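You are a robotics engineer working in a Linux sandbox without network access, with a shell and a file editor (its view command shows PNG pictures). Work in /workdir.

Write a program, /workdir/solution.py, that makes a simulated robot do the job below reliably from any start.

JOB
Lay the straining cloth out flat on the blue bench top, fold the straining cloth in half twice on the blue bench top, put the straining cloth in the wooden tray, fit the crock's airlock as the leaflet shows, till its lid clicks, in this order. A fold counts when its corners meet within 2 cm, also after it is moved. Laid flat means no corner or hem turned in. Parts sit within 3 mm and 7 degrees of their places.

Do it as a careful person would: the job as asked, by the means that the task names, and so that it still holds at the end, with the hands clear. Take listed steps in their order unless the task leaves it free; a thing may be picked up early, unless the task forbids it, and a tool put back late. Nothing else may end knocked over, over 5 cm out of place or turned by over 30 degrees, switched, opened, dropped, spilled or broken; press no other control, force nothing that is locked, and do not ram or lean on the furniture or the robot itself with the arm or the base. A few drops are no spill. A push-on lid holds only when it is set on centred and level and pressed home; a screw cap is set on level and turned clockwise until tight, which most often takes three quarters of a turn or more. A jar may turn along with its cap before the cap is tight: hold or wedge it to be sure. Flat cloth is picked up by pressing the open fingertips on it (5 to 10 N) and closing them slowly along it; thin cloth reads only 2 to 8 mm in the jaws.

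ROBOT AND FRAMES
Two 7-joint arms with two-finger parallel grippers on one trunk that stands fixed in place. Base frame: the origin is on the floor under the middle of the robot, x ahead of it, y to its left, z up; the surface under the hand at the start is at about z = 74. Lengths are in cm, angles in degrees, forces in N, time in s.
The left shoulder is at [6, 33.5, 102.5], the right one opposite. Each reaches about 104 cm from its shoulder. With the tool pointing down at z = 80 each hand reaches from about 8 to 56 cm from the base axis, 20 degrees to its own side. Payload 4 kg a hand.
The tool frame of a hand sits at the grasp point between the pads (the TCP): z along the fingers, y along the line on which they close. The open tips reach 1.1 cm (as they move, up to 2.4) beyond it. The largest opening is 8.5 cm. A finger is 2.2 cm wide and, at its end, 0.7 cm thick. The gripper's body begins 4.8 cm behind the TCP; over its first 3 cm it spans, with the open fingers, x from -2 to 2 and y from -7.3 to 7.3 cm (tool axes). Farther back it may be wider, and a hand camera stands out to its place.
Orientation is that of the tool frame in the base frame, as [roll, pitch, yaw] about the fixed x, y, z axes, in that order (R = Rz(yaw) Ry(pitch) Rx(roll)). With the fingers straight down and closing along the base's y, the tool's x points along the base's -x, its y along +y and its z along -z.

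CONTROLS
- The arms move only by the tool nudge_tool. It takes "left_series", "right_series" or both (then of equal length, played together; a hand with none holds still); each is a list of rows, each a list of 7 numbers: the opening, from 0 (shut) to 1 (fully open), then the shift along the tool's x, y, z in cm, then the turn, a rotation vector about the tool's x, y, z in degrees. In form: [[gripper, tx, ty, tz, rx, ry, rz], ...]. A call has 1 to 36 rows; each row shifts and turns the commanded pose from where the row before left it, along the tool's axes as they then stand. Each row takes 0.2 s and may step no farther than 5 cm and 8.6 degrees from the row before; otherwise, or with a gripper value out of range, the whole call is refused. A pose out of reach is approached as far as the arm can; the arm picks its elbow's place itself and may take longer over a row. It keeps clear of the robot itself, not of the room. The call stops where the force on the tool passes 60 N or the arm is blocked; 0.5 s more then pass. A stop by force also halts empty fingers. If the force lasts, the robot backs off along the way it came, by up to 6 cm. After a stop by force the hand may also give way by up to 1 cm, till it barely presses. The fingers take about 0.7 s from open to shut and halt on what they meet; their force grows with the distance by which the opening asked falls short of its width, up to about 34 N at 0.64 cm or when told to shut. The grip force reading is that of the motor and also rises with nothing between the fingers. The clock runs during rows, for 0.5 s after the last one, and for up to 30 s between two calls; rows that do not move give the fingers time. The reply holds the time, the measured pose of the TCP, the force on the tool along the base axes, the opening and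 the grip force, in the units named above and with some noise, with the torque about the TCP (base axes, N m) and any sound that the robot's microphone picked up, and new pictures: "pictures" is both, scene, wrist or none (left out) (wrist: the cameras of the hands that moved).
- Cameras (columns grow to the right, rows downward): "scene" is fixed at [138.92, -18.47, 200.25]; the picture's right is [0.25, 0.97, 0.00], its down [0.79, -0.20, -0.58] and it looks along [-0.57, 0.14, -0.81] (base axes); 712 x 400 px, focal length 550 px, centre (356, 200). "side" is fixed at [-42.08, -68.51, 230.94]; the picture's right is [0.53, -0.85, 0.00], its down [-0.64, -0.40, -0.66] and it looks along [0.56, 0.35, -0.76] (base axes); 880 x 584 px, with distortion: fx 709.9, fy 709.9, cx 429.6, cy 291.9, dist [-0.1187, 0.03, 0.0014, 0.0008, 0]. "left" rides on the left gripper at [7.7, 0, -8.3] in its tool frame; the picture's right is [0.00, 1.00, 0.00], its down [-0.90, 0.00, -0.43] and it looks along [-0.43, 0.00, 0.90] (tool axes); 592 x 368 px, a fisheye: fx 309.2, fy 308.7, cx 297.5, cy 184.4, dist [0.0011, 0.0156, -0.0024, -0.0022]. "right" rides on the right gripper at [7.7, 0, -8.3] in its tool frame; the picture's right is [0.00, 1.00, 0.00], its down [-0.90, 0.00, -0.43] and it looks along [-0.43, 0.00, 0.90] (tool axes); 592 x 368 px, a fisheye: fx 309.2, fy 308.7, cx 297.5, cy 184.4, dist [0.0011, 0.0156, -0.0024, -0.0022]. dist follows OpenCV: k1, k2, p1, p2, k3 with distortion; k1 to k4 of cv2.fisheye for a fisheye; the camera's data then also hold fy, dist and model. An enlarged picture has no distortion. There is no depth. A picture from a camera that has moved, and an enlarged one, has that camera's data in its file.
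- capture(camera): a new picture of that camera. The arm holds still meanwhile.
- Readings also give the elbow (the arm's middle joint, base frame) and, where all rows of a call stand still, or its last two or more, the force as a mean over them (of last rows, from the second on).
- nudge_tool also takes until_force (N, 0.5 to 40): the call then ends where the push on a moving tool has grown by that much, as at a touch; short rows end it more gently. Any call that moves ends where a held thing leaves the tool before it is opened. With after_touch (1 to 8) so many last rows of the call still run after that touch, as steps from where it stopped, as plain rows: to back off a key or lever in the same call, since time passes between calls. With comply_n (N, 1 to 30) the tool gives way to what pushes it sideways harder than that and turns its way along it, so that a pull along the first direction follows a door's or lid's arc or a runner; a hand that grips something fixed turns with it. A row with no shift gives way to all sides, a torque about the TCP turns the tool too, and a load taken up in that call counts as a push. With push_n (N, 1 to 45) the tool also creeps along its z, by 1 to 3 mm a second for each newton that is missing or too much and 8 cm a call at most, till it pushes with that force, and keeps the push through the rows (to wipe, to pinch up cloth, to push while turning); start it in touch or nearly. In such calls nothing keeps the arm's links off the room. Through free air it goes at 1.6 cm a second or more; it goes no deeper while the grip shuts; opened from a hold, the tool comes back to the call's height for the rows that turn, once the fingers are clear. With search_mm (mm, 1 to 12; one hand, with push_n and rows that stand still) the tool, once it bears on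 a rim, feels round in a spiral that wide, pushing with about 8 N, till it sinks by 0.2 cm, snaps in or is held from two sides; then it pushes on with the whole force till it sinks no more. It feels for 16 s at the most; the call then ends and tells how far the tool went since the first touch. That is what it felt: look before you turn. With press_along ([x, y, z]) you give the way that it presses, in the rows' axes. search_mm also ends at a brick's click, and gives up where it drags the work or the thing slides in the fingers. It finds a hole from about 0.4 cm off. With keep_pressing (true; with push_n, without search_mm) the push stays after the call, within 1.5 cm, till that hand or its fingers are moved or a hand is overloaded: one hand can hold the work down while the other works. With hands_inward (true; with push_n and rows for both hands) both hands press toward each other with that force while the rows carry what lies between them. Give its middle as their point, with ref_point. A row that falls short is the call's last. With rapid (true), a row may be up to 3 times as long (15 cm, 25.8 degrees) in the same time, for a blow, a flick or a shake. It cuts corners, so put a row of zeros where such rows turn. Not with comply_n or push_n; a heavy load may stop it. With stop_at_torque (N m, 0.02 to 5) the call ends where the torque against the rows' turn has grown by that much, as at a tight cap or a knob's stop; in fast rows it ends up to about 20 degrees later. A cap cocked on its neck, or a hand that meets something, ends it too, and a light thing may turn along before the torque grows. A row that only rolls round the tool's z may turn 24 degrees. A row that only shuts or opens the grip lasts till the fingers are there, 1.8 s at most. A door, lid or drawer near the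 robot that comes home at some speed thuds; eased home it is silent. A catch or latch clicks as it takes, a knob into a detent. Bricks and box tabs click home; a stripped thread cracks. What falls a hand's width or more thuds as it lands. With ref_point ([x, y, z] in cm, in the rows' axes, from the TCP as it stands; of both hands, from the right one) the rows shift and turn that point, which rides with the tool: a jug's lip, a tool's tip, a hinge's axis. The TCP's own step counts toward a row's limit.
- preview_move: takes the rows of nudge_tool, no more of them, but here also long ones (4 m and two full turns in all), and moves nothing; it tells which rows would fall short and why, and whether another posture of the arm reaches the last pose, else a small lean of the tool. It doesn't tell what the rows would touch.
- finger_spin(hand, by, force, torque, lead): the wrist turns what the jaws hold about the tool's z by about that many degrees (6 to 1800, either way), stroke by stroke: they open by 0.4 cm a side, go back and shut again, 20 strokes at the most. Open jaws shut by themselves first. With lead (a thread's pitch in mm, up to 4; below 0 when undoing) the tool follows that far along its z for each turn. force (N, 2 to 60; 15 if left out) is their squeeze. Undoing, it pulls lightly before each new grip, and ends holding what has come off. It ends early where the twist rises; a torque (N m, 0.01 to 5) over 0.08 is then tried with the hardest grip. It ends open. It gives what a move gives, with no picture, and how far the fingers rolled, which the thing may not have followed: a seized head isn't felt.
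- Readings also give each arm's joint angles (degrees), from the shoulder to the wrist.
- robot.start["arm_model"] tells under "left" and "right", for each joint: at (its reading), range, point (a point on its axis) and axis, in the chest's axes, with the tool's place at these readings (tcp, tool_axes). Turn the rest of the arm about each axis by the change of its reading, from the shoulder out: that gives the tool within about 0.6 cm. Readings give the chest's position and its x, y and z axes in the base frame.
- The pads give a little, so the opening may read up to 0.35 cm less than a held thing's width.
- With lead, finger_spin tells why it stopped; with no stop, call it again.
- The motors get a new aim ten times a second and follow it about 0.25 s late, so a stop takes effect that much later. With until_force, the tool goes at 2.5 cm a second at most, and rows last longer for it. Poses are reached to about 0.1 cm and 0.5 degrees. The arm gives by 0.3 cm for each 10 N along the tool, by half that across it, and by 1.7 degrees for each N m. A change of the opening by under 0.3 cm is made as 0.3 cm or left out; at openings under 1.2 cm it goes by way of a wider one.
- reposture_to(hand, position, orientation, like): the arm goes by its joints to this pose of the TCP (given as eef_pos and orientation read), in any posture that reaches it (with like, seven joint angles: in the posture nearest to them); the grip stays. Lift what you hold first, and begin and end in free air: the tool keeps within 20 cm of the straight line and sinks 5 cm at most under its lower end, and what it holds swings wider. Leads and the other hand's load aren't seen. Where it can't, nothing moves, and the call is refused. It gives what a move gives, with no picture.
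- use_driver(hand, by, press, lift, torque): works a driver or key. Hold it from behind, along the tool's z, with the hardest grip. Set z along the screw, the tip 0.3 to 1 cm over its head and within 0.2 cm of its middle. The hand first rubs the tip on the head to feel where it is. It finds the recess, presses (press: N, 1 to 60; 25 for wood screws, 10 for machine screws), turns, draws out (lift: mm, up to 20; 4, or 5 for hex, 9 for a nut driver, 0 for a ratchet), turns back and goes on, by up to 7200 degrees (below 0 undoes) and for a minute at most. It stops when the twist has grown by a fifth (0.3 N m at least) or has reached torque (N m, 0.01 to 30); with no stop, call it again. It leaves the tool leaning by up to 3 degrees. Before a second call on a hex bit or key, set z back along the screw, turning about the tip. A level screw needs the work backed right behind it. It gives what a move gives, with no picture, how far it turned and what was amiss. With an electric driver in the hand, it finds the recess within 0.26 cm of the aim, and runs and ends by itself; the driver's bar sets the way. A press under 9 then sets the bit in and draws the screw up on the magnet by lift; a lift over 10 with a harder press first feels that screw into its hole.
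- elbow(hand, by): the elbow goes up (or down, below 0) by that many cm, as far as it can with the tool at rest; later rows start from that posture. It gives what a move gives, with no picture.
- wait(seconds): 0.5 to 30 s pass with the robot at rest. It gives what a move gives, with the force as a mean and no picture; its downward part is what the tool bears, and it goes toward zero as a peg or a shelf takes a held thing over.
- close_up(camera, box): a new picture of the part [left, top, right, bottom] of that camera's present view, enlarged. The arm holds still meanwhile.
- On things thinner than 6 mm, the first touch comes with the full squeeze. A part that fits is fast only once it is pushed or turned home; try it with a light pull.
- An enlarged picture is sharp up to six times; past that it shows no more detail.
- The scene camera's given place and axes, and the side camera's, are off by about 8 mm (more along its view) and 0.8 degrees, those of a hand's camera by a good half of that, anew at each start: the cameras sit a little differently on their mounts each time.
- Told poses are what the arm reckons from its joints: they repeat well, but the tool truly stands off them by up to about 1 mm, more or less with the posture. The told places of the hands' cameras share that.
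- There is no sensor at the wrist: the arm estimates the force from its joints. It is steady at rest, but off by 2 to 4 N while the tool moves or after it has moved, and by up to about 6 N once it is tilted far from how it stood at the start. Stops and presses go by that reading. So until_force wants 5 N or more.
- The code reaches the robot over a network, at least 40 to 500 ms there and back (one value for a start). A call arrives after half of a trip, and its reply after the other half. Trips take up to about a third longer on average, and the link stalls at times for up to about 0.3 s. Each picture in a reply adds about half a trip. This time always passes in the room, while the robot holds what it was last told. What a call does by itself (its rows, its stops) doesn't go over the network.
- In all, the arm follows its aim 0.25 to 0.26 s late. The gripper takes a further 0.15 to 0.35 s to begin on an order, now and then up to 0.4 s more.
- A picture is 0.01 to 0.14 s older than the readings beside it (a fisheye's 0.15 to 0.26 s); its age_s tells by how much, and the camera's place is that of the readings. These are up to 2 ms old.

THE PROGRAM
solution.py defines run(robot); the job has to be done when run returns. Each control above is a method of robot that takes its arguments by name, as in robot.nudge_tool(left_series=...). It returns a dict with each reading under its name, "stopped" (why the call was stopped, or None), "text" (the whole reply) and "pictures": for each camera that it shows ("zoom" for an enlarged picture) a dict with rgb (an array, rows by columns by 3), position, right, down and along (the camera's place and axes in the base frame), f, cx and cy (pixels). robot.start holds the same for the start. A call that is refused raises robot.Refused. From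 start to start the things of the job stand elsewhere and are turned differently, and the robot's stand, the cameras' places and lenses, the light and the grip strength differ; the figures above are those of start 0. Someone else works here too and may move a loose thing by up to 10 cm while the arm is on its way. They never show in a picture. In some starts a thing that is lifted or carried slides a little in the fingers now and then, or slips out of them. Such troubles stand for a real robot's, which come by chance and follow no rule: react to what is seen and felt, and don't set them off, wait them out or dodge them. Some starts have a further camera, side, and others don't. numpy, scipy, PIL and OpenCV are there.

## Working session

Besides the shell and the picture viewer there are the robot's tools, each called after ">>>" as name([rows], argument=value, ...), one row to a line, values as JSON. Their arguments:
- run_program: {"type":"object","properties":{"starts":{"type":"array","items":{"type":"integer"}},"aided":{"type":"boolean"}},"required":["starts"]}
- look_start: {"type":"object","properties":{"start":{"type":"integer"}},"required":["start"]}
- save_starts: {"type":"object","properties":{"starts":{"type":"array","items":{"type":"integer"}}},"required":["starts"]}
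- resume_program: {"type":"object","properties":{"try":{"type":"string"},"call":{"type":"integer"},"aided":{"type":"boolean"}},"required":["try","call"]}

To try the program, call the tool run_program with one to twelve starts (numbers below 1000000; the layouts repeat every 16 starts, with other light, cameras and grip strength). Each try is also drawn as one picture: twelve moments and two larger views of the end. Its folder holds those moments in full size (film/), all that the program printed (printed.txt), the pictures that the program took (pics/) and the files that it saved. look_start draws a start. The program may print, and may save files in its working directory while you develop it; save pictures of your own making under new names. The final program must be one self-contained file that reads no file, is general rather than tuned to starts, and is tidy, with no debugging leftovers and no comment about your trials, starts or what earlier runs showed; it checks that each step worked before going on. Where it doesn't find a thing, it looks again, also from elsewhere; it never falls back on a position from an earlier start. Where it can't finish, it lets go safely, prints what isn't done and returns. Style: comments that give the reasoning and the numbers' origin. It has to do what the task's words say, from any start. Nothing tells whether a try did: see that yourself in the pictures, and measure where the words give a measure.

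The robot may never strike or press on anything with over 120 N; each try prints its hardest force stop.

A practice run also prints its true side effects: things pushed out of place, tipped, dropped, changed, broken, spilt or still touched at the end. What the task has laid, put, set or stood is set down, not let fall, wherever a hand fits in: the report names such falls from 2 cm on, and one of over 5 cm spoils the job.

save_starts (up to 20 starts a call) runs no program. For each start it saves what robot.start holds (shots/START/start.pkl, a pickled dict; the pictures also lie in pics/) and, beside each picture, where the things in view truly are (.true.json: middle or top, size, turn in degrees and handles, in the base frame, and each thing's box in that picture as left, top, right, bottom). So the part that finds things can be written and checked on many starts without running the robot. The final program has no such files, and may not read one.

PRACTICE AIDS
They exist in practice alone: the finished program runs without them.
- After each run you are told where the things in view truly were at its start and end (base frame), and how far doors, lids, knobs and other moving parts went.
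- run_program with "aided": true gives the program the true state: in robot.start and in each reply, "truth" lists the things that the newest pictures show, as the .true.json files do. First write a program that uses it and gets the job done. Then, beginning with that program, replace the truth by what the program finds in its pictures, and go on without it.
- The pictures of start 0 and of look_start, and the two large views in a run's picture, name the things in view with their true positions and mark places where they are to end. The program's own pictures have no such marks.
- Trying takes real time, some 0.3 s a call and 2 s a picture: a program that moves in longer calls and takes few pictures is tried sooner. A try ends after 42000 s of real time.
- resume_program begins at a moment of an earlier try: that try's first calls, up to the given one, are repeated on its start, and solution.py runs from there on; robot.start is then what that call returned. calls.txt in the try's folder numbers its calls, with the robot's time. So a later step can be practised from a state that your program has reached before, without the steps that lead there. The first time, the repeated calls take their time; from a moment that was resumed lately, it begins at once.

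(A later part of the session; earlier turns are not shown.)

```bash
cd /workdir && cat dev/wrap.py; echo ------; cat dev/r3.py; echo -----; cat dev/r0.py; echo ----; cat rr.sh lg.sh r.sh; echo ----; cat dv.py; ls dev
```

```text
# ================================================================= development wrapper
import pickle, traceback, sys as _sys, time as _time, builtins as _b
np.set_printoptions(precision=2, suppress=True, linewidth=220)
_LOG = open('log.txt', 'w'); _REC = []; _P = None
def print(*a, **k):
    _b.print(*a, file=_LOG, **k); _LOG.flush()
def _where():
    f = _sys._getframe(2); names = []
    while f and f.f_code.co_name != 'run':
        if f.f_code.co_name not in ('play', 'go', 'go_warily', 'aim', 'call', '<lambda>', '_run'): names.append(f.f_code.co_name)
        f = f.f_back
    return '<'.join(names[:3])
class Proxy:
    def __init__(s, robot):
        s.r, s.start, s.Refused, s.n, s.T, s.t = robot, robot.start, robot.Refused, 0, {}, 0
        s.truth(robot.start); s.last = robot.start
    def truth(s, r):
        s.now = {t['name'] + ('_top' if 'top' in t else ''): t for t in r.pop('truth', [])}; s.T.update(s.now)
    def __getattr__(s, name):
        def call(**k):
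            s.n += 1; w = _where()
            if name == 'close_up' and 'see_cloth' in w and s.last['time'] > CLOTH_CAP: raise TimeoutError('cloth cap')
            if s.last['time'] > CAP: raise TimeoutError('cap')
            try: r = getattr(s.r, name)(**k)
            except s.r.Refused as e:
                print('  #%d %s %s REFUSED %s' % (s.n, name, w, str(e)[:300])); raise
            if r.get('pictures'):
                s.truth(r); _REC.append(dict(n=s.n, where=w, pictures=r['pictures'], truth=s.now, pose={h: (s.last[h + '_eef_pos'], s.last[h + '_orientation'], s.last[h + '_finger_gap']) for h in HANDS}))
                pickle.dump(_REC[-1], open('rec%03d.pkl' % s.n, 'wb')); _REC.pop()
                print('  #%d %s %s' % (s.n, name, w))
            elif 'left_eef_pos' in r:
                if 'truth' in r: s.truth(r); print('     NOW', _cloth())
                s.last = r; hs = [h for h in HANDS if h + '_series' in k or k.get('hand') == h]
                extra = [l[:230] for l in r['text'].split('\n') if l and not l.startswith(('left_', 'right_', 'time', 'chest', 'left joints', 'right joints', 'stops so far'))]
                print('  #%d t%.1f %s' % (s.n, r['time'], w), *['%s p%s F%s g%.2f/%d J%s' % (h[0], np.round(r[h + '_eef_pos'], 1).tolist(), np.round(r[h + '_contact_force']).astype(int).tolist(), r[h + '_finger_gap'], r[h + '_gripper_force'], np.round(r[h + '_joint angles']).astype(int).tolist()) for h in hs], *extra, sep=' | ')
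            return r
        return call
def _cloth():
    t = _P.now.get('straining cloth')
    return 'TRUE %s top %s open %s' % (t['own_corners'], t['top_z'], t['lies_open']) if t else 'no truth'
def peek(tag):
    if not PEEK: return
    cam = 'side' if 'side' in _P.start['pictures'] else 'scene'
    t = _P.T.get('straining cloth'); d = _P.start['pictures'][cam]; box = None
    if tag in ('down', 'half', 'free', 'hung', 'pinned', 'faced', 'pulled'):
        c = np.mean([_P.last[h + '_eef_pos'] for h in HANDS], 0) + ((5, 0, -4) if tag in ('faced', 'hung', 'pulled') else (-7, 0, -2))
        r = distance(*[_P.last[h + '_eef_pos'] for h in HANDS]) / 2 + 11
        q = (c - d['position']) @ np.c_[d['right'], d['down'], d['along']]; u = np.array([d['cx'], d['cy']]) + d['f'] * q[:2] / q[2]; w = d['f'] * r / q[2]
        size = np.array(d['rgb'].shape[1::-1]); lo = np.clip(u - w, 0, size - 40); box = np.r_[lo, np.clip(u + w, lo + 40, size)].astype(int).tolist()
    if box: _P.close_up(camera=cam, box=box)
    else: _P.capture(camera=cam)
    print('PEEK', tag, _cloth())
def wrists(tag):
    if not PEEK or _sys._getframe(2).f_code.co_name == 'face_pass': return
    for h in HANDS: _P.capture(camera=h)
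    print('WRIST', tag, _cloth())
def note(cloth, outline):
    print('SEEN', cloth and 'open %.2f' % cloth.open, outline and 'angle %.1f size %s gaps %s sides %s spill %.1f corners %s' % (outline.angle, outline.size, outline.gaps.round(1), (sides_of(outline) - np.tile(outline.size[::-1], 2)).round(1), outline.spill, outline.corners.round(1).tolist()), '\n    ', _cloth())
    if cloth is not None and _P.n:
        P = cloth.plan; im = P.rgb.copy(); px = lambda p: tuple(((p - P.origin) * P.density).astype(int)[::-1].tolist())
        for p in cloth.rim[::4]: cv2.circle(im, px(p), 1, (0, 0, 0), -1)
        for k in range(4 if outline else 0): cv2.line(im, px(outline.corners[k]), px(outline.corners[k - 1]), (0, 255, 0), 1)
        cv2.imwrite('c%03d.jpg' % _P.n, im[::-1, ::-1, ::-1])
FORCE = False
def force_restart(work):
    global FORCE
    if not FORCE: return
    FORCE = False; cloth = work.site.see_cloth_in_tray(); print('FORCED', _cloth())
    work.reshuffle(cloth); peek('out')
    raise Trouble('forced')
def note_round(guess, circle, free):
    near = sorted((t for t in _P.now.values() if 'foot_top_z' in t), key=lambda t: distance(np.r_[t['centre'][:2], t['foot_top_z'][1]], guess))[:1]
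    print('ROUND guess', np.array(guess), 'got', circle.centre, 'axis', circle.axis, '%.2f' % circle.support, free and ('free', free.centre, round(float(free.support), 2)), [(t['name'], t['centre'], t['foot_top_z'], t['tilt']) for t in near])
_run, _cloth_job = run, put_cloth_away
def put_cloth_away(site, to_do):
    try:
        if DO_CLOTH: _cloth_job(site, to_do)
    except Exception:
        print('CLOTH FAILED', traceback.format_exc())
    print('CLOTH END', _P.last['time'], to_do, _P.T.get('straining cloth'))
def run(robot):
    global _P
    _P = Proxy(robot)
    try: _run(_P)
    except Exception: print('CRASH', traceback.format_exc())
    print('END', _P.last['time'])
PEEK, DO_CLOTH = False, True

CLOTH_CAP, CAP = 1350, 1600
------
ERR = {'left': [-0.0809, -0.3173, 0.0786, -0.2594, -0.0049, 0.0995], 'right': [0.015, -0.0467, 0.6978, -0.3591, 0.1017, 0.4807]}
def _eyes(s, arms):
    s.arms = arms; s.error = {h: np.array(v) for h, v in ERR.items()}; s.plain = {hand: [] for hand in HANDS}
    for h in HANDS: s.plain[h].append(Picture(arms.robot.capture(camera=h)['pictures'][h], arms.pose(h), s.error[h]))
Eyes.__init__ = _eyes
def _run(robot):
    globals().update(E); print(E)
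    site = _site(robot); work = ClothWork(site); peek('start'); print('MISSES 0. 0. 0. 0. 0. 0.')
    outline = work.quarter_turn(FOLDED, work.see)
    if E.get('full'):
        packet = work.fold(outline, DOUBLE); site.tray = site.tray; work.put_in_tray(packet)
    else: work.at_edge(outline, DOUBLE.overhang, work.see)
-----
def _site(robot):
    site = Site(robot); site.bench = Bench(42.040362, -68.000145, 57.599855)
    site.tray = Tray(np.array([96.0, -55.2]), 0.0, np.array([26.7, 25.7]))
    site.things = {k: np.array(v) for k, v in {'crock': [69.05, 12.24], 'ring': [67.75, 36.01], 'lid': [62.75, 27.09], 'block': [50.55, 35.92], 'bung': [49.95, 48.84], 'cup': [50.16, 23.96], 'float': [67.91, 42.22]}.items()}
    site.cloth_y = -25.6
    return site
def _eyes(s, arms): s.arms = arms; s.error = {hand: np.zeros(6) for hand in HANDS}; s.plain = {hand: [] for hand in HANDS}
Eyes.__init__ = _eyes
def peek(tag):
    _P.capture(camera='scene'); print('PEEK', tag, _cloth())
FOLDED = Outline(np.array([[58.1, -8.3], [58.0, -43.0], [77.4, -42.8], [77.5, -8.4]]), 0.0, np.array([19.5, 34.4]), None, np.zeros(4), 0)
----
#!/bin/bash
cd /workdir; (cat dev/r0.py $1; echo "E = dict($2)") > /tmp/r.py; ./mk.sh dev /tmp/r.py; date
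#!/bin/bash
# usage: lg.sh RUN START  -> non-move lines + brief moves
grep -v -E '^  #[0-9]+ (capture|close_up)' runs/$1_start$2/log.txt | awk '/^  #/{ if ($0 ~ /stopped|REFUSED|short/) print substr($0,1,60) " ... " substr($0, index($0,"stopped"), 160); else {w=$3; split(w,a,"<"); k=a[1] "<" a[2]; if (k!=last) printf "%s %s %s\n", $1,$2,w; last=k}; next} {print substr($0,1,230)}'
#!/bin/bash
cd /workdir; PYTHONPATH=/workdir:$PYTHONPATH python3 "$@"
----
import pickle,glob,sys,os,numpy as np,cv2
sys.path.insert(0,'/workdir')
from mont import mont
for _f in sorted(glob.glob('/workdir/src/*.py')): exec(compile(open(_f).read(),_f,'exec'))
def pose_of(d,gap=8.52):
    r=np.array(d['right']);dn=np.array(d['down']);al=np.array(d['along'])
    A=np.c_[[0,1,0],[-0.903,0,-0.43],[-0.43,0,0.903]]
    R=np.c_[r,dn,al]@np.linalg.inv(A); u,_,vt=np.linalg.svd(R); R=u@vt
    return Way(np.array(d['position'])-R@CAMERA,R,gap)
def truth(rep):
    return {t['name'] + ('_top' if 'top' in t else ''): t for t in rep.get('truth',[])}
_C={}
def old(run,s):
    R=pickle.load(open('/workdir/runs/%s_start%d/rec.pkl'%(run,s),'rb')); D=dict(R); T={}
    for t,r in R[:10 if run=='012' else 2][::-1]: T.update(truth(r))
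    f='/tmp/err_%s_%d.pkl'%(run,s)
    if os.path.exists(f): E=pickle.load(open(f,'rb'))
    else:
        E={}
        for h in HANDS:
            ds=[r['pictures'][h] for t,r in R if t.endswith(h) and h in r['pictures']]
            E[h]=mount_error(dict(ds[0],rgb=np.mean([d['rgb'] for d in ds],0)),pose_of(ds[0]))
        pickle.dump(E,open(f,'wb'))
    return R,T,E
S012=[0,1,2,3,4,5,7,8,9,11,13,14]; S011=[0,1,2,3,4,5,6,7,8,10,11,14]
def show(im): return np.ascontiguousarray(im[::-1,::-1,::-1])
def rec(run,s,n): return pickle.load(open('/workdir/runs/%s_start%d/rec%03d.pkl'%(run,s,n),'rb'))
def recs(run,s,key=''):
    out=[pickle.load(open(f,'rb')) for f in sorted(glob.glob('/workdir/runs/%s_start%d/rec*.pkl'%(run,s)))]
    return [r for r in out if key in r['where']]
def pose_in(r,h):
    p,o,g=r['pose'][h]; return Way(np.array(p),Rot.from_euler('xyz',o,degrees=True).as_matrix(),g)
def errs(run,s):
    f='/tmp/err_%s_%d.pkl'%(run,s)
    if not os.path.exists(f):
        R=recs(run,s,'whole<survey'); E={}
        for h in HANDS:
            ds=[r for r in R if h in r['pictures']]
            E[h]=mount_error(dict(ds[-1]['pictures'][h],rgb=np.mean([d['pictures'][h]['rgb'] for d in ds],0)),pose_in(ds[-1],h))
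        pickle.dump(E,open(f,'wb'))
    return pickle.load(open(f,'rb'))
def pic_of(run,s,r,h=None):
    k=next(iter(r['pictures'])); h=h or (k if k in HANDS else min(HANDS,key=lambda h:distance(r['pose'][h][0],r['pictures'][k]['position'])))
    return Picture(r['pictures'][k],pose_in(r,h),errs(run,s)[h])
LAY=pickle.load(open('/tmp/layouts.pkl','rb'))
def bench_of(s):
    tb=LAY[s%16]['blue bench top_top']['top']; return Bench(tb[0]-34.8,tb[1]-62.8,tb[1]+62.8)
air.py
base.py
cal.py
e1.py
e2.py
e3.py
e4.py
e5.py
e6.py
e7.py
e8.py
e9.py
face.py
lib2.py
lib3.py
main.py
r0.py
r1.py
r2.py
r3.py
sheet.py
wrap.py
x0.py
x1.py
x16.py
x17.py
x18.py
x2.py
xc.py
```

```bash
cd /workdir && grep -n -E '^lane' runs/032_start212/log.txt; awk '/#14[0-9] |#15[0-9] |#16[0-9] |#17[0-9] /,0' runs/032_start212/log.txt | head -50 | cut -c1-330; cat t50.py; python3 t50.py 032; grep -n "" runs/032_start212/calls.txt | sed -n 150,160p | cut -c1-200
```

```text
10:lane -18.66724716269242 bench Bench(edge=np.float64(37.21880018750694), right=np.float64(-62.467247162692416), left=np.float64(63.13275283730758)) Tray(centre=array([ 57.88, -32.66]), angle=np.float64(-4.0), size=array([26.7, 25.7])) {'crock': array([73.73, 20.62]), 'ring': array([50.42, 16.26]), 'lid': array([56.23, 43.09]), 'block': array([45.79, 40.58]), 'bung': array([69.07, 45.17]), 'cup': array([60.12, 31.99]), 'float': array([58.8 , 25.11])}
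  #140 t341.4 slide<slide_near_side<at_edge | l p[41.7, -8.3, 76.1] F[4, -1, 3] g1.68/0 J[39, 47, 6, 108, -80, 28, 37] | r p[41.3, -19.3, 75.9] F[3, 0, 6] g1.72/0 J[-5, 43, -2, 125, -67, 31, 67]
  #141 t342.9 slide<slide_near_side<at_edge | l p[41.6, -6.2, 83.8] F[1, -1, -2] g1.52/0 J[42, 36, 12, 109, -65, 35, 22] | r p[41.1, -21.4, 83.8] F[-1, -3, 0] g1.52/0 J[-3, 30, 5, 124, -52, 43, 51]
  #142 t346.8 see_cloth<see<at_edge | l p[49.3, 31.1, 101.8] F[1, 1, 1] g8.48/0 J[30, 21, 39, 90, -14, 74, 11] | r p[56.3, -29.3, 115.2] F[-1, -1, 0] g8.48/0 J[-10, 28, 2, 56, -26, 100, 98]
  #143 close_up enlarged<see_cloth<see
SEEN open 0.50 angle -1.5 size [39.  17.2] gaps [0.  0.1 0.1 0.3] sides [-0.7  0.8  0.  -0.3] spill 0.9 corners [[35.8, -5.5], [34.6, -22.0], [74.4, -23.1], [74.5, -5.9]] 
     no truth
  #144 t350.7 take_corners<fold<fold_twice | l p[58.3, 7.6, 100.7] F[1, 0, 1] g6.47/0 J[17, 36, 21, 81, -57, 76, 21] | r p[58.1, -35.2, 100.7] F[1, -1, 1] g6.47/0 J[-16, 41, 15, 70, -46, 95, 36]
  #145 t351.7 lift_elbow<take_corners<fold | l p[58.3, 7.6, 100.7] F[1, 0, 1] g6.47/0 J[17, 36, 21, 81, -57, 76, 21] | left hand out of reach, approached as far as the arm can: row 1
  #146 t353.6 take_corners<fold<fold_twice | l p[55.3, -1.8, 97.0] F[2, 2, 0] g6.47/0 J[15, 42, 10, 94, -80, 71, 42] | r p[55.1, -25.7, 97.0] F[1, -1, 2] g6.47/0 J[-19, 45, 7, 87, -59, 90, 49]
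  #147 t355.4 take_corners<fold<fold_twice | l p[46.3, -1.7, 93.8] F[2, -1, 0] g6.47/0 J[13, 41, 6, 114, -90, 71, 64] | r p[46.1, -25.8, 93.8] F[-1, 0, 0] g6.47/0 J[-24, 45, 7, 105, -57, 88, 66]
  #148 t357.4 take_corners<fold<fold_twice | l p[38.4, -2.2, 88.8] F[2, 0, 2] g6.47/0 J[15, 46, 5, 127, -97, 71, 82] | r p[38.2, -25.3, 88.8] F[0, -2, 1] g6.47/0 J[-28, 48, 7, 118, -54, 81, 81]
  #149 t359.0 take_corners<fold<fold_twice | l p[34.9, -2.8, 82.8] F[3, 0, 1] g6.47/0 J[16, 56, 4, 130, -101, 72, 96] | r p[34.7, -24.8, 82.8] F[0, -1, 0] g6.47/0 J[-28, 56, 7, 121, -54, 75, 92]
  #150 t361.1 take_corners<fold<fold_twice | l p[34.9, -2.7, 74.5] F[2, 0, 1] g6.47/0 J[16, 74, 1, 133, -119, 80, 114] | r p[34.6, -24.8, 74.4] F[0, -2, 2] g6.47/0 J[-34, 71, 6, 123, -66, 67, 106]
  #151 t362.0 take_corners<fold<fold_twice | l p[34.8, -2.7, 74.5] F[2, 0, 1] g6.47/0 J[16, 74, 1, 133, -119, 80, 114] | r p[34.6, -24.8, 74.4] F[0, -2, 2] g6.47/0 J[-34, 71, 6, 123, -66, 67, 106]
  #152 t362.9 take_corners<fold<fold_twice | l p[34.4, -2.8, 74.5] F[4, 1, 0] g6.47/0 J[17, 74, 0, 134, -121, 81, 115] | r p[34.5, -24.5, 74.5] F[1, -2, 2] g6.47/0 J[-34, 71, 6, 124, -67, 66, 107]
  #153 t367.9 take_corners<fold<fold_twice | l p[35.4, -6.0, 75.3] F[2, -4, 2] g0.26/12 J[20, 72, -2, 131, -124, 79, 111] | r p[35.5, -21.3, 75.3] F[0, 1, 1] g0.33/6 J[-31, 70, 2, 126, -71, 64, 107]
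  #154 t370.2 squeeze<take_corners<fold | l p[35.4, -5.8, 75.3] F[2, -2, 2] g0.23/30 J[20, 72, -2, 131, -124, 79, 111] | r p[35.5, -21.4, 75.4] F[2, 0, 4] g0.26/29 J[-32, 70, 2, 126, -71, 65, 107]
  #155 t371.7 fold<fold_twice<put_cloth_away | l p[33.1, -6.1, 76.2] F[3, 0, 0] g0.23/30 J[21, 70, -2, 133, -122, 78, 112] | r p[33.1, -21.1, 76.1] F[1, -1, 1] g0.23/29 J[-31, 68, 3, 128, -68, 64, 108]
  #156 t373.4 fold<fold_twice<put_cloth_away | l p[35.0, -6.2, 80.4] F[3, 0, 0] g0.23/29 J[16, 62, -6, 132, -117, 69, 81] | r p[34.9, -21.2, 80.1] F[1, 0, 0] g0.23/29 J[-26, 61, 8, 127, -66, 71, 76]
  #157 t375.9 fold<fold_twice<put_cloth_away | l p[38.6, -6.3, 86.5] F[2, 0, 0] g0.23/29 J[10, 51, -11, 127, -108, 59, 41] | r p[38.4, -21.4, 85.9] F[1, -1, 2] g0.23/29 J[-20, 52, 11, 123, -64, 79, 39]
  #158 t377.6 fold<fold_twice<put_cloth_away | l p[45.2, -6.6, 91.3] F[2, 0, -1] g0.23/30 J[6, 46, -13, 114, -93, 56, -5] | r p[44.7, -21.6, 90.5] F[0, 0, 1] g0.23/30 J[-14, 47, 14, 112, -64, 87, 0]
  #159 t379.3 fold<fold_twice<put_cloth_away | l p[51.7, -7.0, 93.4] F[1, -3, 0] g0.23/30 J[10, 45, -8, 99, -79, 56, -52] | r p[50.9, -21.8, 92.5] F[1, 2, 1] g0.23/30 J[-7, 46, 20, 99, -65, 90, -37]
  #160 t382.1 fold<fold_twice<put_cloth_away | l p[64.0, -7.9, 84.6] F[1, -4, 1] g0.26/29 J[20, 61, 7, 65, -65, 63, -125] | r p[62.6, -21.9, 84.2] F[2, 2, -1] g0.23/29 J[2, 60, 27, 74, -67, 87, -100]
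  #161 capture whole<fold<fold_twice
FAR left [72.51 -6.9 ] was [74.51 -5.9 ] no truth
  #162 t384.5 fold<fold_twice<put_cloth_away | l p[70.6, -9.6, 78.5] F[-1, -4, 1] g0.26/29 J[24, 72, 14, 43, -59, 64, -146] | r p[69.2, -22.9, 79.0] F[-1, 3, 1] g0.23/29 J[3, 70, 31, 53, -66, 88, -123]
  #163 t387.7 let_go_of_faces<fold<fold_twice | r p[69.2, -26.5, 83.2] F[0, -2, 1] g3.43/0 J[0, 67, 32, 50, -64, 93, -124]
  #164 t391.0 let_go_of_faces<fold<fold_twice | l p[70.7, -5.9, 82.5] F[2, 1, 0] g1.95/0 J[21, 67, 14, 48, -58, 66, -144]
  #165 t393.1 let_go_of_faces<fold<fold_twice | l p[70.6, -3.8, 92.5] F[1, 1, 1] g1.95/0 J[20, 60, 16, 45, -55, 74, -151] | r p[69.2, -28.4, 93.2] F[-1, -2, 1] g3.43/0 J[-3, 62, 33, 43, -63, 102, -131]
  #166 t399.0 rest<let_go_of_faces<fold | l p[48.9, 31.1, 101.8] F[-1, -1, 1] g8.51/0 J[6, 18, 5, 90, -2, 72, 0] | r p[48.9, -31.0, 101.9] F[1, 0, 0] g8.51/0 J[18, 18, 21, 90, -7, 72, 4]
  #167 t402.3 see_cloth<see<fold | l p[48.9, 31.0, 101.9] F[-1, 0, 1] g8.51/0 J[6, 18, 5, 90, -2, 72, -1] | r p[56.1, -31.6, 115.1] F[0, -1, -1] g8.51/0 J[-12, 28, 3, 55, -27, 102, 100]
  #168 close_up enlarged<see_cloth<see
SEEN open 0.24 angle -1.0 size [19.5 17.2] gaps [0.3 0.2 0.2 0.3] sides [-0.1 -1.5  0.6 -1.3] spill 0.7 corners [[54.1, -6.1], [54.1, -23.2], [72.1, -24.0], [72.3, -6.2]] 
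     no truth
MISSES [ 0.59 -1.98 -1.66] [0.78]
  #169 t409.4 slide<quarter_turn<put_in_tray | l p[68.8, -9.9, 79.9] F[0, 0, 0] g1.52/0 J[27, 67, -10, 41, -3, 59, 18] | r p[57.8, -20.1, 79.5] F[-1, -1, 1] g1.49/0 J[25, 43, 23, 98, -36, 38, -26]
  #170 t411.3 slide<quarter_turn<put_in_tray | l p[69.2, -9.7, 77.1] F[0, 3, 11] g1.65/0 J[27, 69, -10, 42, -3, 55, 19] | r p[57.7, -20.2, 76.8] F[-4, -4, 19] g1.55/1 J[24, 46, 20, 99, -38, 34, -24]
  #171 t416.5 slide<quarter_turn<put_in_tray | l p[44.2, -8.1, 76.7] F[5, 1, 14] g1.68/1 J[59, 47, 18, 95, -25, 30, -72] | r p[54.4, -19.6, 76.5] F[1, -6, 14] g1.68/0 J[10, 49, -1, 89, -10, 48, 42]
  #172 t417.8 slide<quarter_turn<put_in_tray | l p[42.3, -6.4, 83.8] F[1, 0, 1] g1.45/0 J[61, 38, 22, 97, -22, 38, -75] | r p[55.2, -20.9, 83.6] F[1, -2, 2] g1.49/0 J[8, 43, -1, 85, -9, 58, 41]
  #173 t421.2 see_cloth<see_front<quarter_turn | l p[48.8, 31.1, 101.9] F[-1, 0, 0] g8.51/0 J[14, 18, 16, 90, -5, 72, 3] | r p[56.1, -29.0, 115.1] F[0, -2, 0] g8.51/0 J[-17, 29, -12, 56, -20, 99, 93]
  #174 close_up enlarged<see_cloth<see_front
SEEN open 0.24 angle 1.0 size [17.2 18.3] gaps [0.7 0.4 1.  0.2] sides [0. 0. 0. 0.] spill 0.0 corners [[40.0, -5.2], [40.3, -23.5], [57.5, -23.2], [57.2, -4.9]] 
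     no truth
  #175 t426.5 slide<slide_near_side<at_edge | l p[46.5, -8.4, 79.9] F[1, 0, 1] g1.52/0 J[25, 46, -11, 100, -44, 25, 6] | r p[46.6, -20.1, 79.7] F[2, -2, 2] g1.52/0 J[-8, 40, -7, 114, -46, 37, 44]
  #176 t428.4 slide<slide_near_side<at_edge | l p[46.6, -8.1, 76.3] F[1, 1, 7] g1.68/0 J[23, 50, -15, 100, -45, 20, 10] | r p[46.7, -20.4, 76.1] F[0, -3, 6] g1.72/0 J[-11, 46, -9, 114, -48, 32, 49]
  #177 t430.1 slide<slide_near_side<at_edge | l p[41.0, -8.3, 76.2] F[4, 0, 5] g1.72/0 J[20, 50, -24, 109, -49, 10, 14] | r p[41.0, -20.4, 76.0] F[2, -1, 8] g1.65/0 J[-16, 44, -15, 126, -57, 24, 59]
  #178 t432.2 slide<slide_near_side<at_edge | l p[40.8, -6.2, 83.9] F[2, 0, 0] g1.52/0 J[23, 37, -15, 110, -45, 23, 6] | r p[40.8, -22.4, 83.8] F[-2, -3, 0] g1.45/0 J[-13, 31, -7, 123, -45, 39, 45]
  #179 t436.1 see_cloth<see_front<at_edge | l p[48.7, 31.1, 101.9] F[0, -2, 1] g8.48/0 J[12, 18, 13, 90, -4, 72, 1] | r p[56.1, -29.3, 115.1] F[0, -2, 2] g8.48/0 J[-18, 29, -14, 56, -19, 98, 93]
  #180 close_up enlarged<see_cloth<see_front
SEEN open 0.23 angle -3.0 size [17.2  18.32] gaps [1.1 0.3 1.2 0.2] sides [ 0. -0.  0.  0.] spill 0.0 corners [[35.6, -4.8], [34.7, -23.1], [51.9, -24.0], [52.8, -5.7]] 
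import re,glob,numpy as np,itertools,sys
np.set_printoptions(precision=1,suppress=True,linewidth=200)
for f in sorted(sum([glob.glob('runs/%s_*/log.txt'%r) for r in sys.argv[1:]],[])):
    L=open(f).read().split('\n')
    for i,l in enumerate(L):
        if l.startswith('MISSES') and len(l.split(']')[0].split('[')[1].split()) in (2,3):
            S=[k for k in range(i) if L[k].startswith('SEEN')]
            def get(k):
                g=re.search(r'size \[(.*?)\] gaps.*sides \[(.*?)\].*corners (.*\]\])',L[k]); t=re.search(r'TRUE (\[\[.*?\]\])',L[k+1])
                return np.array(g.group(1).split(),float),np.array(g.group(2).split(),float),np.array(eval(g.group(3))),t and np.array(eval(t.group(1)))
            z,sd,C,T=get(S[-1]); z0,sd0,C0,T0=get(S[-2]); z1,sd1,C1,T1=get(S[-3])
            far=np.array(re.search(r'\[(.*?)\]',[x for x in L[:i] if x.startswith('FAR')][-1]).group(1).split(),float)
            edge=float(re.search(r'edge=np.float64\((.*?)\)',next(x for x in L if x.startswith('lane'))).group(1))
            near=C1[:2,0]+(C0[:1:-1,0]-C1[:1:-1,0])
            s='%-13s D%.0f len%s over%s | after R%+.1f L%+.1f | pull %.1f | top-far L%+.1f R%+.1f | lower L %.1f'%(f[5:17],z0[0],sd1[[3,1]],edge-near,sd[1],sd[3],C0[3,0]-far[0],C[3,0]-far[0],C[2,0]-(far[0]+C0[2,0]-C0[3,0]),far[0]-C[0,0]-z[0])
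            if T is not None:
                top=np.argsort(T0[:,0])[:2]; low=np.argsort(T0[:,0])[2:]
                s+=' | true top-low '+str(T[top].mean(0)[:2]-T[low].mean(0)[:2])
            print(s)
032_start208  D39 len[0.6 0.8] over[2.2 2.7] | after R+0.2 L+0.2 | pull 2.2 | top-far L-0.0 R-0.2 | lower L 0.4
032_start209  D34 len[-0.9  0.5] over[1.1 2.8] | after R-0.5 L+0.1 | pull 2.4 | top-far L+0.3 R-0.5 | lower L -0.2
032_start210  D34 len[0.3 0.2] over[2.  2.5] | after R-0.2 L-0.3 | pull 1.9 | top-far L-0.8 R+0.0 | lower L 0.6
032_start212  D39 len[0.4 0.9] over[2.  2.7] | after R-1.5 L-1.3 | pull 2.0 | top-far L-0.2 R-0.3 | lower L -1.1
032_start214  D39 len[0.1 1. ] over[1.5 3. ] | after R+0.2 L-1.0 | pull 2.6 | top-far L+0.1 R+1.3 | lower L -1.0
032_start214  D34 len[-1.8  0.5] over[-0.   3.2] | after R-0.3 L-0.3 | pull 2.5 | top-far L-0.1 R-0.2 | lower L -0.2
032_start215  D39 len[1. 1.] over[2.4 2.9] | after R+0.3 L+0.1 | pull 1.7 | top-far L+0.4 R+1.1 | lower L -0.3
032_start216  D34 len[-0.4 -0.1] over[1.7 2.4] | after R-0.2 L-0.6 | pull 1.7 | top-far L-0.6 R-0.7 | lower L 0.0
032_start217  D39 len[0.1 0.8] over[2.3 2.8] | after R+0.1 L-0.0 | pull 1.2 | top-far L-0.9 R-1.5 | lower L 0.8
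032_start218  D34 len[0.4 0.4] over[2.3 2.7] | after R+1.0 L+0.1 | pull 2.4 | top-far L+1.4 R+2.8 | lower L -1.3
032_start218  D34 len[0.  0.5] over[2.1 2.7] | after R-0.2 L+0.0 | pull 2.4 | top-far L+0.4 R-0.4 | lower L -0.4
032_start221  D39 len[0.3 0.9] over[2.5 2.9] | after R+0.9 L-0.9 | pull 2.0 | top-far L+0.2 R+1.2 | lower L -1.1
032_start221  D34 len[-0.6  0.4] over[1.8 3.3] | after R-0.1 L-0.2 | pull 1.7 | top-far L-0.1 R-0.6 | lower L -0.2
032_start222  D39 len[0.4 0.7] over[1.6 2.8] | after R+0.0 L+0.1 | pull 3.0 | top-far L+0.2 R+1.1 | lower L -0.2
032_start223  D39 len[0.6 0.9] over[2.  2.9] | after R+0.1 L-0.2 | pull 2.0 | top-far L+0.2 R+0.6 | lower L -0.3
150:150 361.1 s nudge_tool
151:151 362.0 s nudge_tool
152:152 362.9 s nudge_tool
153:153 367.9 s nudge_tool
154:154 370.2 s nudge_tool
155:155 371.7 s nudge_tool
156:156 373.4 s nudge_tool
157:157 375.9 s nudge_tool
158:158 377.6 s nudge_tool
159:159 379.3 s nudge_tool
160:160 382.1 s nudge_tool
```

```bash
cd /workdir && cat src/a_geom.py | sed -n 1,233p
```

```text
"""Lay the straining cloth flat, fold it twice, put it in the tray, then fit the crock's airlock.

Everything is found with the two hand cameras. Lengths are in cm, angles in degrees, forces in N, all in the
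base frame. "Near" and "far" are as the robot sees them.
"""
import math
from collections import namedtuple

import cv2
import numpy as np
from scipy import ndimage as ndi
from scipy.cluster.hierarchy import fcluster, linkage
from scipy.optimize import least_squares, minimize
from scipy.spatial.transform import Rotation as Rot

HANDS = ('left', 'right')
SIDE = {'left': 1, 'right': -1}
AHEAD, LEFT, UP = np.eye(3)

# From the robot's description.
TOP = 74.0                              # the bench top
OPEN = 8.5                              # largest opening
TIP = 2.4                               # shut fingertips beyond the tool point
FINGER_HALF, FINGER_THICK = 1.1, 0.7
CAMERA = np.array([7.7, 0, -8.3])       # hand camera in the tool frame
CAMERA_TILT = 25.5                      # its axis against the fingers
# From the arm model: the wrist lies 31 cm behind the tool point, and the elbow's range keeps it between 24 and
# 73.5 cm from the shoulder. A few cm are kept in hand at either end.
WRIST, NEAREST, FARTHEST = 31.0, 29.0, 69.0
UPPER_ARM, FOREARM = 42.0, 31.4


class Trouble(Exception):
    """A step did not do what it should."""


# ------------------------------------------------------------------------------------------------ geometry

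def unit(v):
    v = np.asarray(v, float)
    return v / (np.linalg.norm(v) + 1e-9)


def distance(a, b):
    return np.linalg.norm(np.asarray(a) - np.asarray(b), axis=-1)


def heading(angle):
    return np.array([math.cos(math.radians(angle)), math.sin(math.radians(angle))])


def angle_of(v):
    return math.degrees(math.atan2(v[1], v[0]))


def wrap(angle, period=360):
    return (angle + period / 2) % period - period / 2


def across(v):
    """v turned a quarter to the left."""
    return np.array([-v[1], v[0]])


def turned(axis, angle):
    return Rot.from_rotvec(unit(axis) * angle, degrees=True).as_matrix()


def spun(points, angle):
    return np.asarray(points) @ turned(UP, angle)[:2, :2].T


def angle_between(R0, R1):
    return math.degrees(Rot.from_matrix(R0.T @ R1).magnitude())


def grid(reach, step):
    """Offsets that fill a square."""
    line = np.arange(-reach, reach + step / 2, step)
    return np.stack(np.meshgrid(line, line), -1).reshape(-1, 2)


# ---------------------------------------------------------------------------------------------- hand poses

# A waypoint: tool point, tool axes, opening and least number of rows. None keeps what there is.
Way = namedtuple('Way', 'p R gap rows', defaults=(None, None, None, 1))


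def shoulder(hand):
    return np.array([6, 33.5 * SIDE[hand], 102.5])


def downward(azimuth=0.0, lean=0.0):
    """Fingers down, the camera toward the azimuth, and the fingers leaning that way too."""
    return turned(UP, azimuth) @ turned(LEFT, -lean) @ np.diag([1.0, -1, -1])


def sideways(hand, dip, roll=0.0, toe=0.0):
    """Fingers toward the other hand, dip below level and toe toward the far side.

    At roll 0 the pads face up and down and the camera is on the far side; rolling to -180 takes it round
    underneath, the way that the edge of a cloth turns as it is folded away from the robot.
    """
    s = SIDE[hand]
    return turned(UP, s * toe) @ turned(AHEAD, s * (dip - 90)) @ downward(-s * roll)


def swing_and_roll(hand, R):
    """R as a swing of the fingers from straight down and a roll about them, which follows the last joint."""
    axis = np.cross(-UP, R[:, 2])
    swing = unit(axis) * math.degrees(math.atan2(np.linalg.norm(axis), -R[2, 2]))
    azimuth = angle_of(Rot.from_rotvec(-swing, degrees=True).apply(R[:, 0]))
    return np.r_[swing, wrap(-SIDE[hand] * azimuth + 22) - 22]


def from_swing_and_roll(hand, turn):
    return Rot.from_rotvec(turn[:3], degrees=True).as_matrix() @ downward(-SIDE[hand] * turn[3])


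def tip_length(gap):
    """The fingers move on a linkage: 2.4 cm beyond the tool point when shut, 1.1 when open."""
    return np.interp(gap, [0, 2.6, 4.24, 6.45, OPEN], [TIP, 2.38, 2.22, 1.79, 1.09])


def tip_at(tip, R, gap=None, rows=1):
    """The waypoint at which the fingers, when shut, end at tip."""
    return Way(np.asarray(tip, float) - TIP * R[:, 2], R, gap, rows)


def above(xy, height, R, gap=0.0):
    """The waypoint with the middle of the fingertips over xy and their lowest edge so high over the bench."""
    lowest = FINGER_HALF * abs(R[2, 0]) + (gap / 2 + FINGER_THICK) * abs(R[2, 1])
    return Way(np.r_[xy, TOP + height + lowest] - tip_length(gap) * R[:, 2], R, gap)


def touching(xy, height, R, gap=0.0):
    """As above, but with that end of leaning fingertips over xy which touches first."""
    return above(xy + R[:2, 0] * FINGER_HALF * np.clip(R[2, 0] / 0.1, -1, 1), height, R, gap)


def arm_at(hand, way):
    """From the shoulder to the wrist, and how far the upper arm leans from upright with the elbow at its highest."""
    reach = way.p - WRIST * way.R[:, 2] - shoulder(hand)
    span = np.linalg.norm(reach)
    return reach, math.acos(reach[2] / span) - math.acos(min(1, (UPPER_ARM ** 2 + span ** 2 - FOREARM ** 2)
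                                                             / (2 * UPPER_ARM * span)))


def elbow_at(hand, way):
    """From the shoulder to the elbow at its highest, and from there to the wrist."""
    reach, lean = arm_at(hand, way)
    upper = UPPER_ARM * (unit(reach * (1, 1, 0)) * math.sin(lean) + UP * math.cos(lean))
    return upper, reach - upper


def strain(hand, way):
    """By about how many cm the arm would have to stretch or fold too far, or bring the wrist in too near.

    The upper arm has to lean forward by 8 degrees: where it stands upright, the shoulder's joints line up and swing.
    """
    reach, lean = arm_at(hand, way)
    span = np.linalg.norm(reach)
    return max(0.0, span - FARTHEST, NEAREST - span, (math.radians(8) - lean) * UPPER_ARM)


def wrist_at(hand, way):
    """How far the wrist is bent and rolled. Its limits are 117 and 175 degrees."""
    x, y, z = unit(elbow_at(hand, way)[1]) @ way.R
    return math.degrees(math.acos(z)), abs(angle_of((x, y)))


def cramp(hand, way):
    """By how many degrees the wrist comes too near to its limits, or to being straight, where it flips."""
    bend, roll = wrist_at(hand, way)
    return max(0, bend - 100, 18 - bend) + max(0, roll - 140) * min(1, bend / 40)


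def dipped(hand, pose, dip):
    """pose(dip), or with the fingers as much steeper as the wrist needs."""
    return min((pose(dip + more) for more in range(0, 31, 3)), key=lambda way: max(110, wrist_at(hand, way)[0]))


def eased(hand, way):
    """The waypoint, moved level toward the shoulder or away from it as far as the arm needs."""
    inward = unit((shoulder(hand) - way.p + WRIST * way.R[:, 2]) * (1, 1, 0))
    return min((way._replace(p=way.p + inward * k) for k in sorted(range(-10, 25), key=abs)),
               key=lambda each: strain(hand, each))


def within_reach(hand, tip, R, toward=None):
    """R, with the fingers leaned away from the shoulder, or in a given direction, as little as reaches tip."""
    axis = np.cross(np.asarray(tip) - shoulder(hand) if toward is None else toward, UP)
    for lean in range(0, 57, 2):
        leaned = turned(axis, lean) @ R
        if distance(tip - (TIP + WRIST) * leaned[:, 2], shoulder(hand)) < FARTHEST:
            break
    return leaned


def hand_balls(way):
    """Centres and radii of balls that cover fingers, linkage, body, wrist and cameras."""
    gap = way.gap or 0.0
    tip = tip_length(gap)
    finger = [(gap / 2 + 0.3, tip - 0.8, 1.1), (gap / 2 + 0.6, tip - 2.5, 1.3), (gap / 2 + 1.3, tip - 4.5, 1.7),
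              (3.6 + gap * 0.2, -5.0, 2.0), (3.6 + gap * 0.2, -7.0, 2.1)]
    balls = np.array([(0, s * y, z, r) for s in (1, -1) for y, z, r in finger]
                     + [(0, 0, -9, 4.0), (0, 0, -13, 4.5), (0, 0, -18, 4.7), (0, 0, -24, 4.7), (0, 0, -30, 5.0),
                        (8.2, 0, -9.0, 2.6), (5.5, 2.5, -15.5, 2.6), (5.5, -2.5, -15.5, 2.6)])
    return way.p + balls[:, :3] @ way.R.T, balls[:, 3]


def clearance(way, posts):
    """Least gap between a hand and upright cylinders (x, y, radius, top)."""
    centres, radii = hand_balls(way)
    least = 99.0
    for x, y, radius, top in posts:
        beside, over = distance(centres[:, :2], (x, y)) - radius, centres[:, 2] - top
        gaps = np.where((beside > 0) & (over > 0), np.hypot(beside, over), np.maximum(beside, over))
        least = min(least, (gaps - radii).min())
    return least


def arm_balls(hand, way):
    """Those of the hand, and more along the arm: 5 cm, and the 1.5 cm by which the robot keeps clear of itself."""
    (centres, radii), (upper, fore), steps = hand_balls(way), elbow_at(hand, way), np.linspace(0.2, 1, 6)[:, None]
    return np.r_[centres, shoulder(hand) + np.r_[upper * steps, upper + fore * steps[:-1]]], np.r_[radii, [6.5] * 11]


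def arms_apart(left, right):
    """Least gap between the arms, each given by its balls."""
    return (distance(left[0][:, None], right[0][None]) - left[1][:, None] - right[1][None]).min()
```

```bash
cd /workdir && cat t53.py; python3 t53.py 2>&1 | tail -50 | cut -c1-220
```

```text
import re,glob,numpy as np,sys
for f in sorted(sum([glob.glob('runs/%s_*/log.txt'%r) for r in sys.argv[1:]],[])):
    L=open(f).read().split('\n'); out=[]; name=None
    for i,l in enumerate(L):
        if l.startswith('sunk'): name=l.split()[1]; out.append('| %s s%s'%(name[:4],l.split()[2]))
        if 'push<seat_home' in l and re.search(r'F\[\S+ \S+ (\d+)\]',l) and int(re.search(r'F\[\S+ \S+ (\d+)\]',l).group(1))>24 and name=='bung': out.append('p%s/%s'%(re.search(r'p\[\S+ \S+ (\S+)\]',l).group(1),re.search(r'F\[\S+ \S+ (\d+)\]',l).group(1)))
        if l.startswith('ROUND') and 'seat_home' in L[i-1]:
            g=np.array(re.search(r'guess \[(.*?)\]',l).group(1).split(),float); m=re.search(r"'free', array\(\[(.*?)\]\), (\S+?)\)",l); fr=np.array(m.group(1).split(','),float)
            out.append('%+.2f(%.1f,%s)'%(fr[2]-g[2],np.hypot(*(fr-g)[:2]),m.group(2)[1:]))
    print(f[5:17].replace('_start',' '),' '.join(out)[:260])
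```

```bash
cd /workdir && cat src/e_circle.py; sed -n 1,197p src/c_see.py
```

```text
Circle = namedtuple('Circle', 'centre axis support')


def find_round(picture, guess, edges, reach, rise=0.0, tilt=0.0, axis=UP, squeezed=np.zeros(3)):
    """The top of a round thing within reach of guess, rise of its height and tilt degrees of the axis.

    edges are its circles, as radius and depth under the top; of a lower one, only the arc that faces the camera
    shows. Their size in the picture gives their distance, so the height need not be known. Of rubber that is
    squeezed out of round, only what lies within 0.8 cm of its middle in that direction is used.
    """
    light = cv2.GaussianBlur(np.log(picture.rgb.astype(np.float32) + 20), (0, 0), picture.data['f'] / 900)
    ray = np.asarray(guess) - picture.position
    sides = np.array([unit(np.cross(axis, LEFT)), unit(np.cross(axis, np.cross(axis, LEFT)))])
    spokes, radii, depths = (np.array(column) for column in zip(*[
        (spoke, radius, depth) for radius, depth in edges for spoke in (heading(a) @ sides for a in range(0, 360, 6))
        if (depth < 0.5 or -ray @ spoke > radius + 0.5) and abs(spoke @ squeezed) * radius < 0.8]))

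    def support(states, width):
        """A state is a shift in x and y, a rise along the line of sight and two slopes."""
        centres = guess + np.c_[states[:, :2], np.zeros(len(states))] + states[:, 2:3] * ray / ray[2]
        slopes = states[:, 3:] @ sides
        middles = centres[:, None] - depths[:, None] * (axis + slopes)[:, None]
        sloped = spokes - (slopes @ spokes.T)[..., None] * axis
        inner, outer = (cv2.remap(light, picture.project(middles + sloped * (radii[:, None] + offset)).astype('f'),
                                  None, cv2.INTER_LINEAR, borderMode=cv2.BORDER_REPLICATE)
                        for offset in (-width, width))
        step = np.linalg.norm(outer - inner, axis=2)
        return centres, (step / (step + 0.15)).mean(1)

    shifts, levels, slope = grid(reach, 0.07), int(rise / 0.3), math.radians(tilt)
    states = np.array([(*shift, 0.3 * level, 0, 0) for level in range(-levels, levels + 1) for shift in shifts])
    state = states[np.concatenate([support(some, 0.06)[1] for some in np.array_split(states, 20)]).argmax()]
    if tilt:
        states = state + np.pad(grid(slope, 0.015), ((0, 0), (3, 0)))
        state = states[support(states, 0.06)[1].argmax()]
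    limits = np.array([reach + 0.1, reach + 0.1, rise, slope, slope])
    steps = np.array(np.meshgrid(*[[0, -1, 1] if limit else [0] for limit in limits])).reshape(5, -1).T
    for size in 0.8 ** np.arange(14):
        states = np.clip(state + steps * size * (0.04, 0.04, 0.15, 0.02, 0.02), -limits, limits)
        centres, scores = support(states, 0.035)
        state = states[scores.argmax()]
    return Circle(centres[scores.argmax()], unit(axis + state[3:] @ sides), scores.max())


# ------------------------------------------------------------------------------------------------- cameras

class Picture:
    """A picture taken from a hand's pose, the camera moved by its mount's error (shift and turn, tool frame)."""

    def __init__(self, data, pose, error=np.zeros(6)):
        self.data, self.rgb, self.pose = data, data['rgb'], pose
        self.position = np.asarray(data['position']) + pose.R @ error[:3]
        axes = np.c_[data['right'], data['down'], data['along']]
        self.axes = Rot.from_rotvec(pose.R @ error[3:], degrees=True).as_matrix() @ axes

    def project(self, points):
        x, y, z = np.moveaxis((np.asarray(points) - self.position) @ self.axes, -1, 0)
        data = self.data
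        if data.get('model') == 'fisheye':
            radius = np.hypot(x, y) + 1e-9
            angle = np.arctan2(radius, z)
            scale = angle * (1 + sum(k * angle ** (2 * n + 2) for n, k in enumerate(data['dist']))) / radius
        else:
            scale = 1 / np.maximum(z, 1e-3)
        return np.stack([data['cx'] + data['f'] * x * scale, data['cy'] + data.get('fy', data['f']) * y * scale], -1)

    def on_level(self, points, z):
        """Where points seem to lie if they are taken to be at the height z."""
        rays = np.asarray(points) - self.position
        return self.position[:2] + rays[..., :2] * (z - self.position[2]) / rays[..., 2:]


def sample(image, rows, columns):
    return ndi.map_coordinates(image, [rows, columns], order=1, mode='nearest')


def mount_error(data, pose):
    """The error of a hand camera's told place, from where the pads of the open fingers show in its picture.

    Work is done close to the fingers, and there this leaves less than 1 mm.
    """
    # Outline of a pad in the tool frame: outer front edge, tip, inner edge of the tip, inner back edge. The
    # tip's front corner is rounded, so the outline runs a quarter of a cm inside the pad's full width.
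    corners = np.array([(0.84, 5.11, 0.35), (0.84, 5.11, 1.05), (0.84, 4.26, 1.05), (-1.1, 4.26, 1.05),
                        (-1.1, 4.26, -2.5)])
    points, ahead = [], []
    for s in (1, -1):
        for a, b, count in zip(corners * (1, s, 1), corners[1:] * (1, s, 1), (4, 6, 12, 16)):
            points += [a + (b - a) * k for k in np.linspace(0.2, 0.8, count)]
            ahead += [unit(b - a) * 0.05 * s] * count
    R, told = pose.R, Picture(data, pose)
    points = pose.p + np.array(points) @ R.T
    along = told.project(points + np.array(ahead) @ R.T) - told.project(points)
    outward = np.c_[-along[:, 1], along[:, 0]] / np.linalg.norm(along, axis=1)[:, None]
    light = cv2.GaussianBlur(data['rgb'].max(2).astype(np.float32) + 15, (0, 0), 0.8)

    def brightening(image, pixels, width):
        outer, inner = pixels + outward * width, pixels - outward * width
        return sample(image, outer[..., 1], outer[..., 0]) - sample(image, inner[..., 1], inner[..., 0])

    # A coarse search over shifts of three times the stated error, then a fit to the edges themselves.
    best, error = -1, None
    for depth in np.arange(-1.6, 1.61, 0.2):
        shifts = np.c_[grid(1.3, 0.07), np.full(len(grid(1.3, 0.07)), depth)] @ told.axes.T
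        scores = np.clip(brightening(np.log(light), told.project(points - shifts[:, None]), 2.5), -0.3, 0.4).mean(1)
        if scores.max() > best:
            best, error = scores.max(), np.r_[R.T @ shifts[scores.argmax()], 0, 0, 0]
    for reach in (4, 3):
        pixels = Picture(data, pose, error).project(points)
        steps = np.arange(-reach, reach + 0.01, 0.1)
        rise = brightening(light, pixels + steps[:, None, None] * outward, 0.7)
        edges, clear = pixels + steps[rise.argmax(0), None] * outward, rise.max(0) > 8

        def misfit(e):
            off = ((Picture(data, pose, e).project(points) - edges) * outward).sum(1)
            return np.r_[off * clear, e / 0.33]         # the mounts are good to about 0.33 cm and degrees an axis

        error = least_squares(misfit, error, loss='soft_l1').x
    return error


def disk(radius):
    return cv2.getStructuringElement(cv2.MORPH_ELLIPSE, (2 * round(radius) + 1,) * 2)


def largest(mask):
    labels, count = ndi.label(mask)
    return labels == np.bincount(labels[mask]).argmax() if count else mask


class Plan:
    """A picture seen from straight above, as if everything in it lay at the height z."""

    def __init__(self, picture, centre, half, z=TOP, density=10):
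        self.picture, self.z, self.density = picture, z, density
        self.origin = np.asarray(centre[:2], float) - half
        rows, columns = (np.ones(2) * half * 2 * density).astype(int)
        self.points = self.place(np.stack(np.mgrid[:rows, :columns], -1))
        points = np.dstack([self.points, np.full((rows, columns), z)])
        pixels = picture.project(points).astype(np.float32)
        self.rgb = cv2.remap(picture.rgb, pixels[..., 0], pixels[..., 1], cv2.INTER_LINEAR,
                             borderMode=cv2.BORDER_REPLICATE)
        self.seen = ((pixels > 1) & (pixels < np.array(picture.rgb.shape[1::-1]) - 2)).all(2)
        rays = (points - picture.position) / distance(points, picture.position)[..., None]
        for ball, radius in list(zip(*hand_balls(picture.pose)))[:10]:      # the hand's own fingers
            self.seen &= rays @ unit(ball - picture.position) < math.cos(radius / distance(ball, picture.position))
        # Colours are log ratios, which shade doesn't change, and the bench's blue takes out the camera's cast:
        # against white it has 0.28 more blue and 0.18 more green than red.
        light = np.log(cv2.GaussianBlur(self.rgb.astype(np.float32), (0, 0), 0.8) + 3)
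        ratios = light[..., :1] - light[..., [2, 1]]
        blue = (ratios[..., 0] < -0.12) & self.seen
        cast = np.median(ratios[blue], 0) + (0.28, 0.18) if blue.mean() > 0.05 else (0, 0)
        self.warm, self.red = np.moveaxis(ratios - cast, -1, 0)
        self.hue, self.strength = np.degrees(np.arctan2(self.red, self.warm)), np.hypot(self.red, self.warm)
        self.light = light.max(2) - (np.median(light.max(2)[blue]) if blue.any() else light.mean())

    def place(self, cells):
        return self.origin + np.asarray(cells) / self.density

    def at(self, layer, points):
        cells = (np.asarray(points) - self.origin) * self.density
        return sample(layer.astype(np.float32), cells[..., 0], cells[..., 1])

    def coloured(self, hues, least):
        return (self.hue > hues[0]) & (self.hue < hues[1]) & (self.strength > least) & self.seen

    def bench(self):
        return (self.warm < -0.08) & (self.red > -0.42) & (self.light > -0.8) & self.seen

    def morph(self, mask, operation, radius):
        return cv2.morphologyEx(mask.astype(np.uint8), operation, disk(radius * self.density)) > 0

    def rim(self, mask):
        contours = cv2.findContours(mask.astype(np.uint8), cv2.RETR_EXTERNAL, cv2.CHAIN_APPROX_NONE)[0]
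        return self.place(max(contours, key=len)[:, 0, ::-1])

    def hidden_by(self, posts):
        """What upright cylinders (x, y, radius, top) cover in this view."""
        mask = np.zeros(self.seen.shape, np.uint8)
        for x, y, radius, top in posts:
            rings = [np.r_[(x, y) + radius * heading(a), z] for a in range(0, 360, 30) for z in (TOP, top)]
            cells = (self.picture.on_level(rings, self.z) - self.origin) * self.density
            cv2.fillConvexPoly(mask, cv2.convexHull(cells[:, ::-1].round().astype(np.int32)), 1)
        return mask > 0


class Eyes:
    """The two hand cameras."""

    def __init__(self, arms):
        self.arms = arms
        self.error = {hand: np.zeros(6) for hand in HANDS}
        # Whole pictures with the fingers wide open.
        self.plain = {hand: [Picture(arms.robot.start['pictures'][hand], arms.pose(hand))] for hand in HANDS}

    def viewpoint(self, hand, position, azimuth=0.0, lean=CAMERA_TILT):
        """The waypoint that puts the camera at position. Where it stays short of that, it leans toward there."""
        R = downward(azimuth, lean)
        camera = eased(hand, Way(position - R @ CAMERA, R)).p + R @ CAMERA
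        short = (position - camera)[:2] @ heading(azimuth)
        R = downward(azimuth, lean + math.degrees(math.atan2(short, camera[2] - TOP)))
        return eased(hand, Way(camera - R @ CAMERA, R, OPEN))

    def aim(self, ways):
        """Go up, over to the waypoints, and let the arms come to rest: a picture is up to 0.26 s old."""
        arms = self.arms
        for last_go in (False, True):
            try:
                arms.go({hand: [arms.raised(hand, 100), way, Way()] for hand, way in ways.items()})
                if last_go or not any(map(arms.flipped, ways)):
                    return
            except Trouble:
                if last_go:
                    raise
            arms.rest(list(ways))

    def whole(self, hand):
        data = self.arms.robot.capture(camera=hand)['pictures'][hand]
        picture = Picture(data, self.arms.pose(hand), self.error[hand])
        if picture.pose.gap > OPEN - 0.1:
            self.plain[hand].append(picture)
        return picture

    def calibrate(self, hand):
        """Returns the pictures taken so far, corrected. In their mean the background fades and the fingers stay."""
        last, mean = self.plain[hand][-1], np.mean([each.rgb for each in self.plain[hand]], 0)
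        self.error[hand] = mount_error(dict(last.data, rgb=mean), last.pose)
        self.plain[hand] = [Picture(each.data, each.pose, self.error[hand]) for each in self.plain[hand]]
        return self.plain[hand][1:]

    def enlarged(self, hand, centre, half):
        """An enlarged picture of the level square around centre."""
        pose, earlier = self.arms.pose(hand), self.plain[hand][0]
        square = np.asarray(centre) + np.c_[grid(half, half), np.zeros(9)]
        pixels = earlier.project(earlier.pose.p + (square - pose.p) @ pose.R @ earlier.pose.R.T)
        size = np.array(earlier.rgb.shape[1::-1])
        low = np.clip(pixels.min(0), 0, size - 40)
        box = np.r_[low, np.clip(pixels.max(0), low + 40, size)].astype(int)
        reply = self.arms.robot.close_up(camera=hand, box=box.tolist())
        return Picture(reply['pictures']['zoom'], pose, self.error[hand])
```

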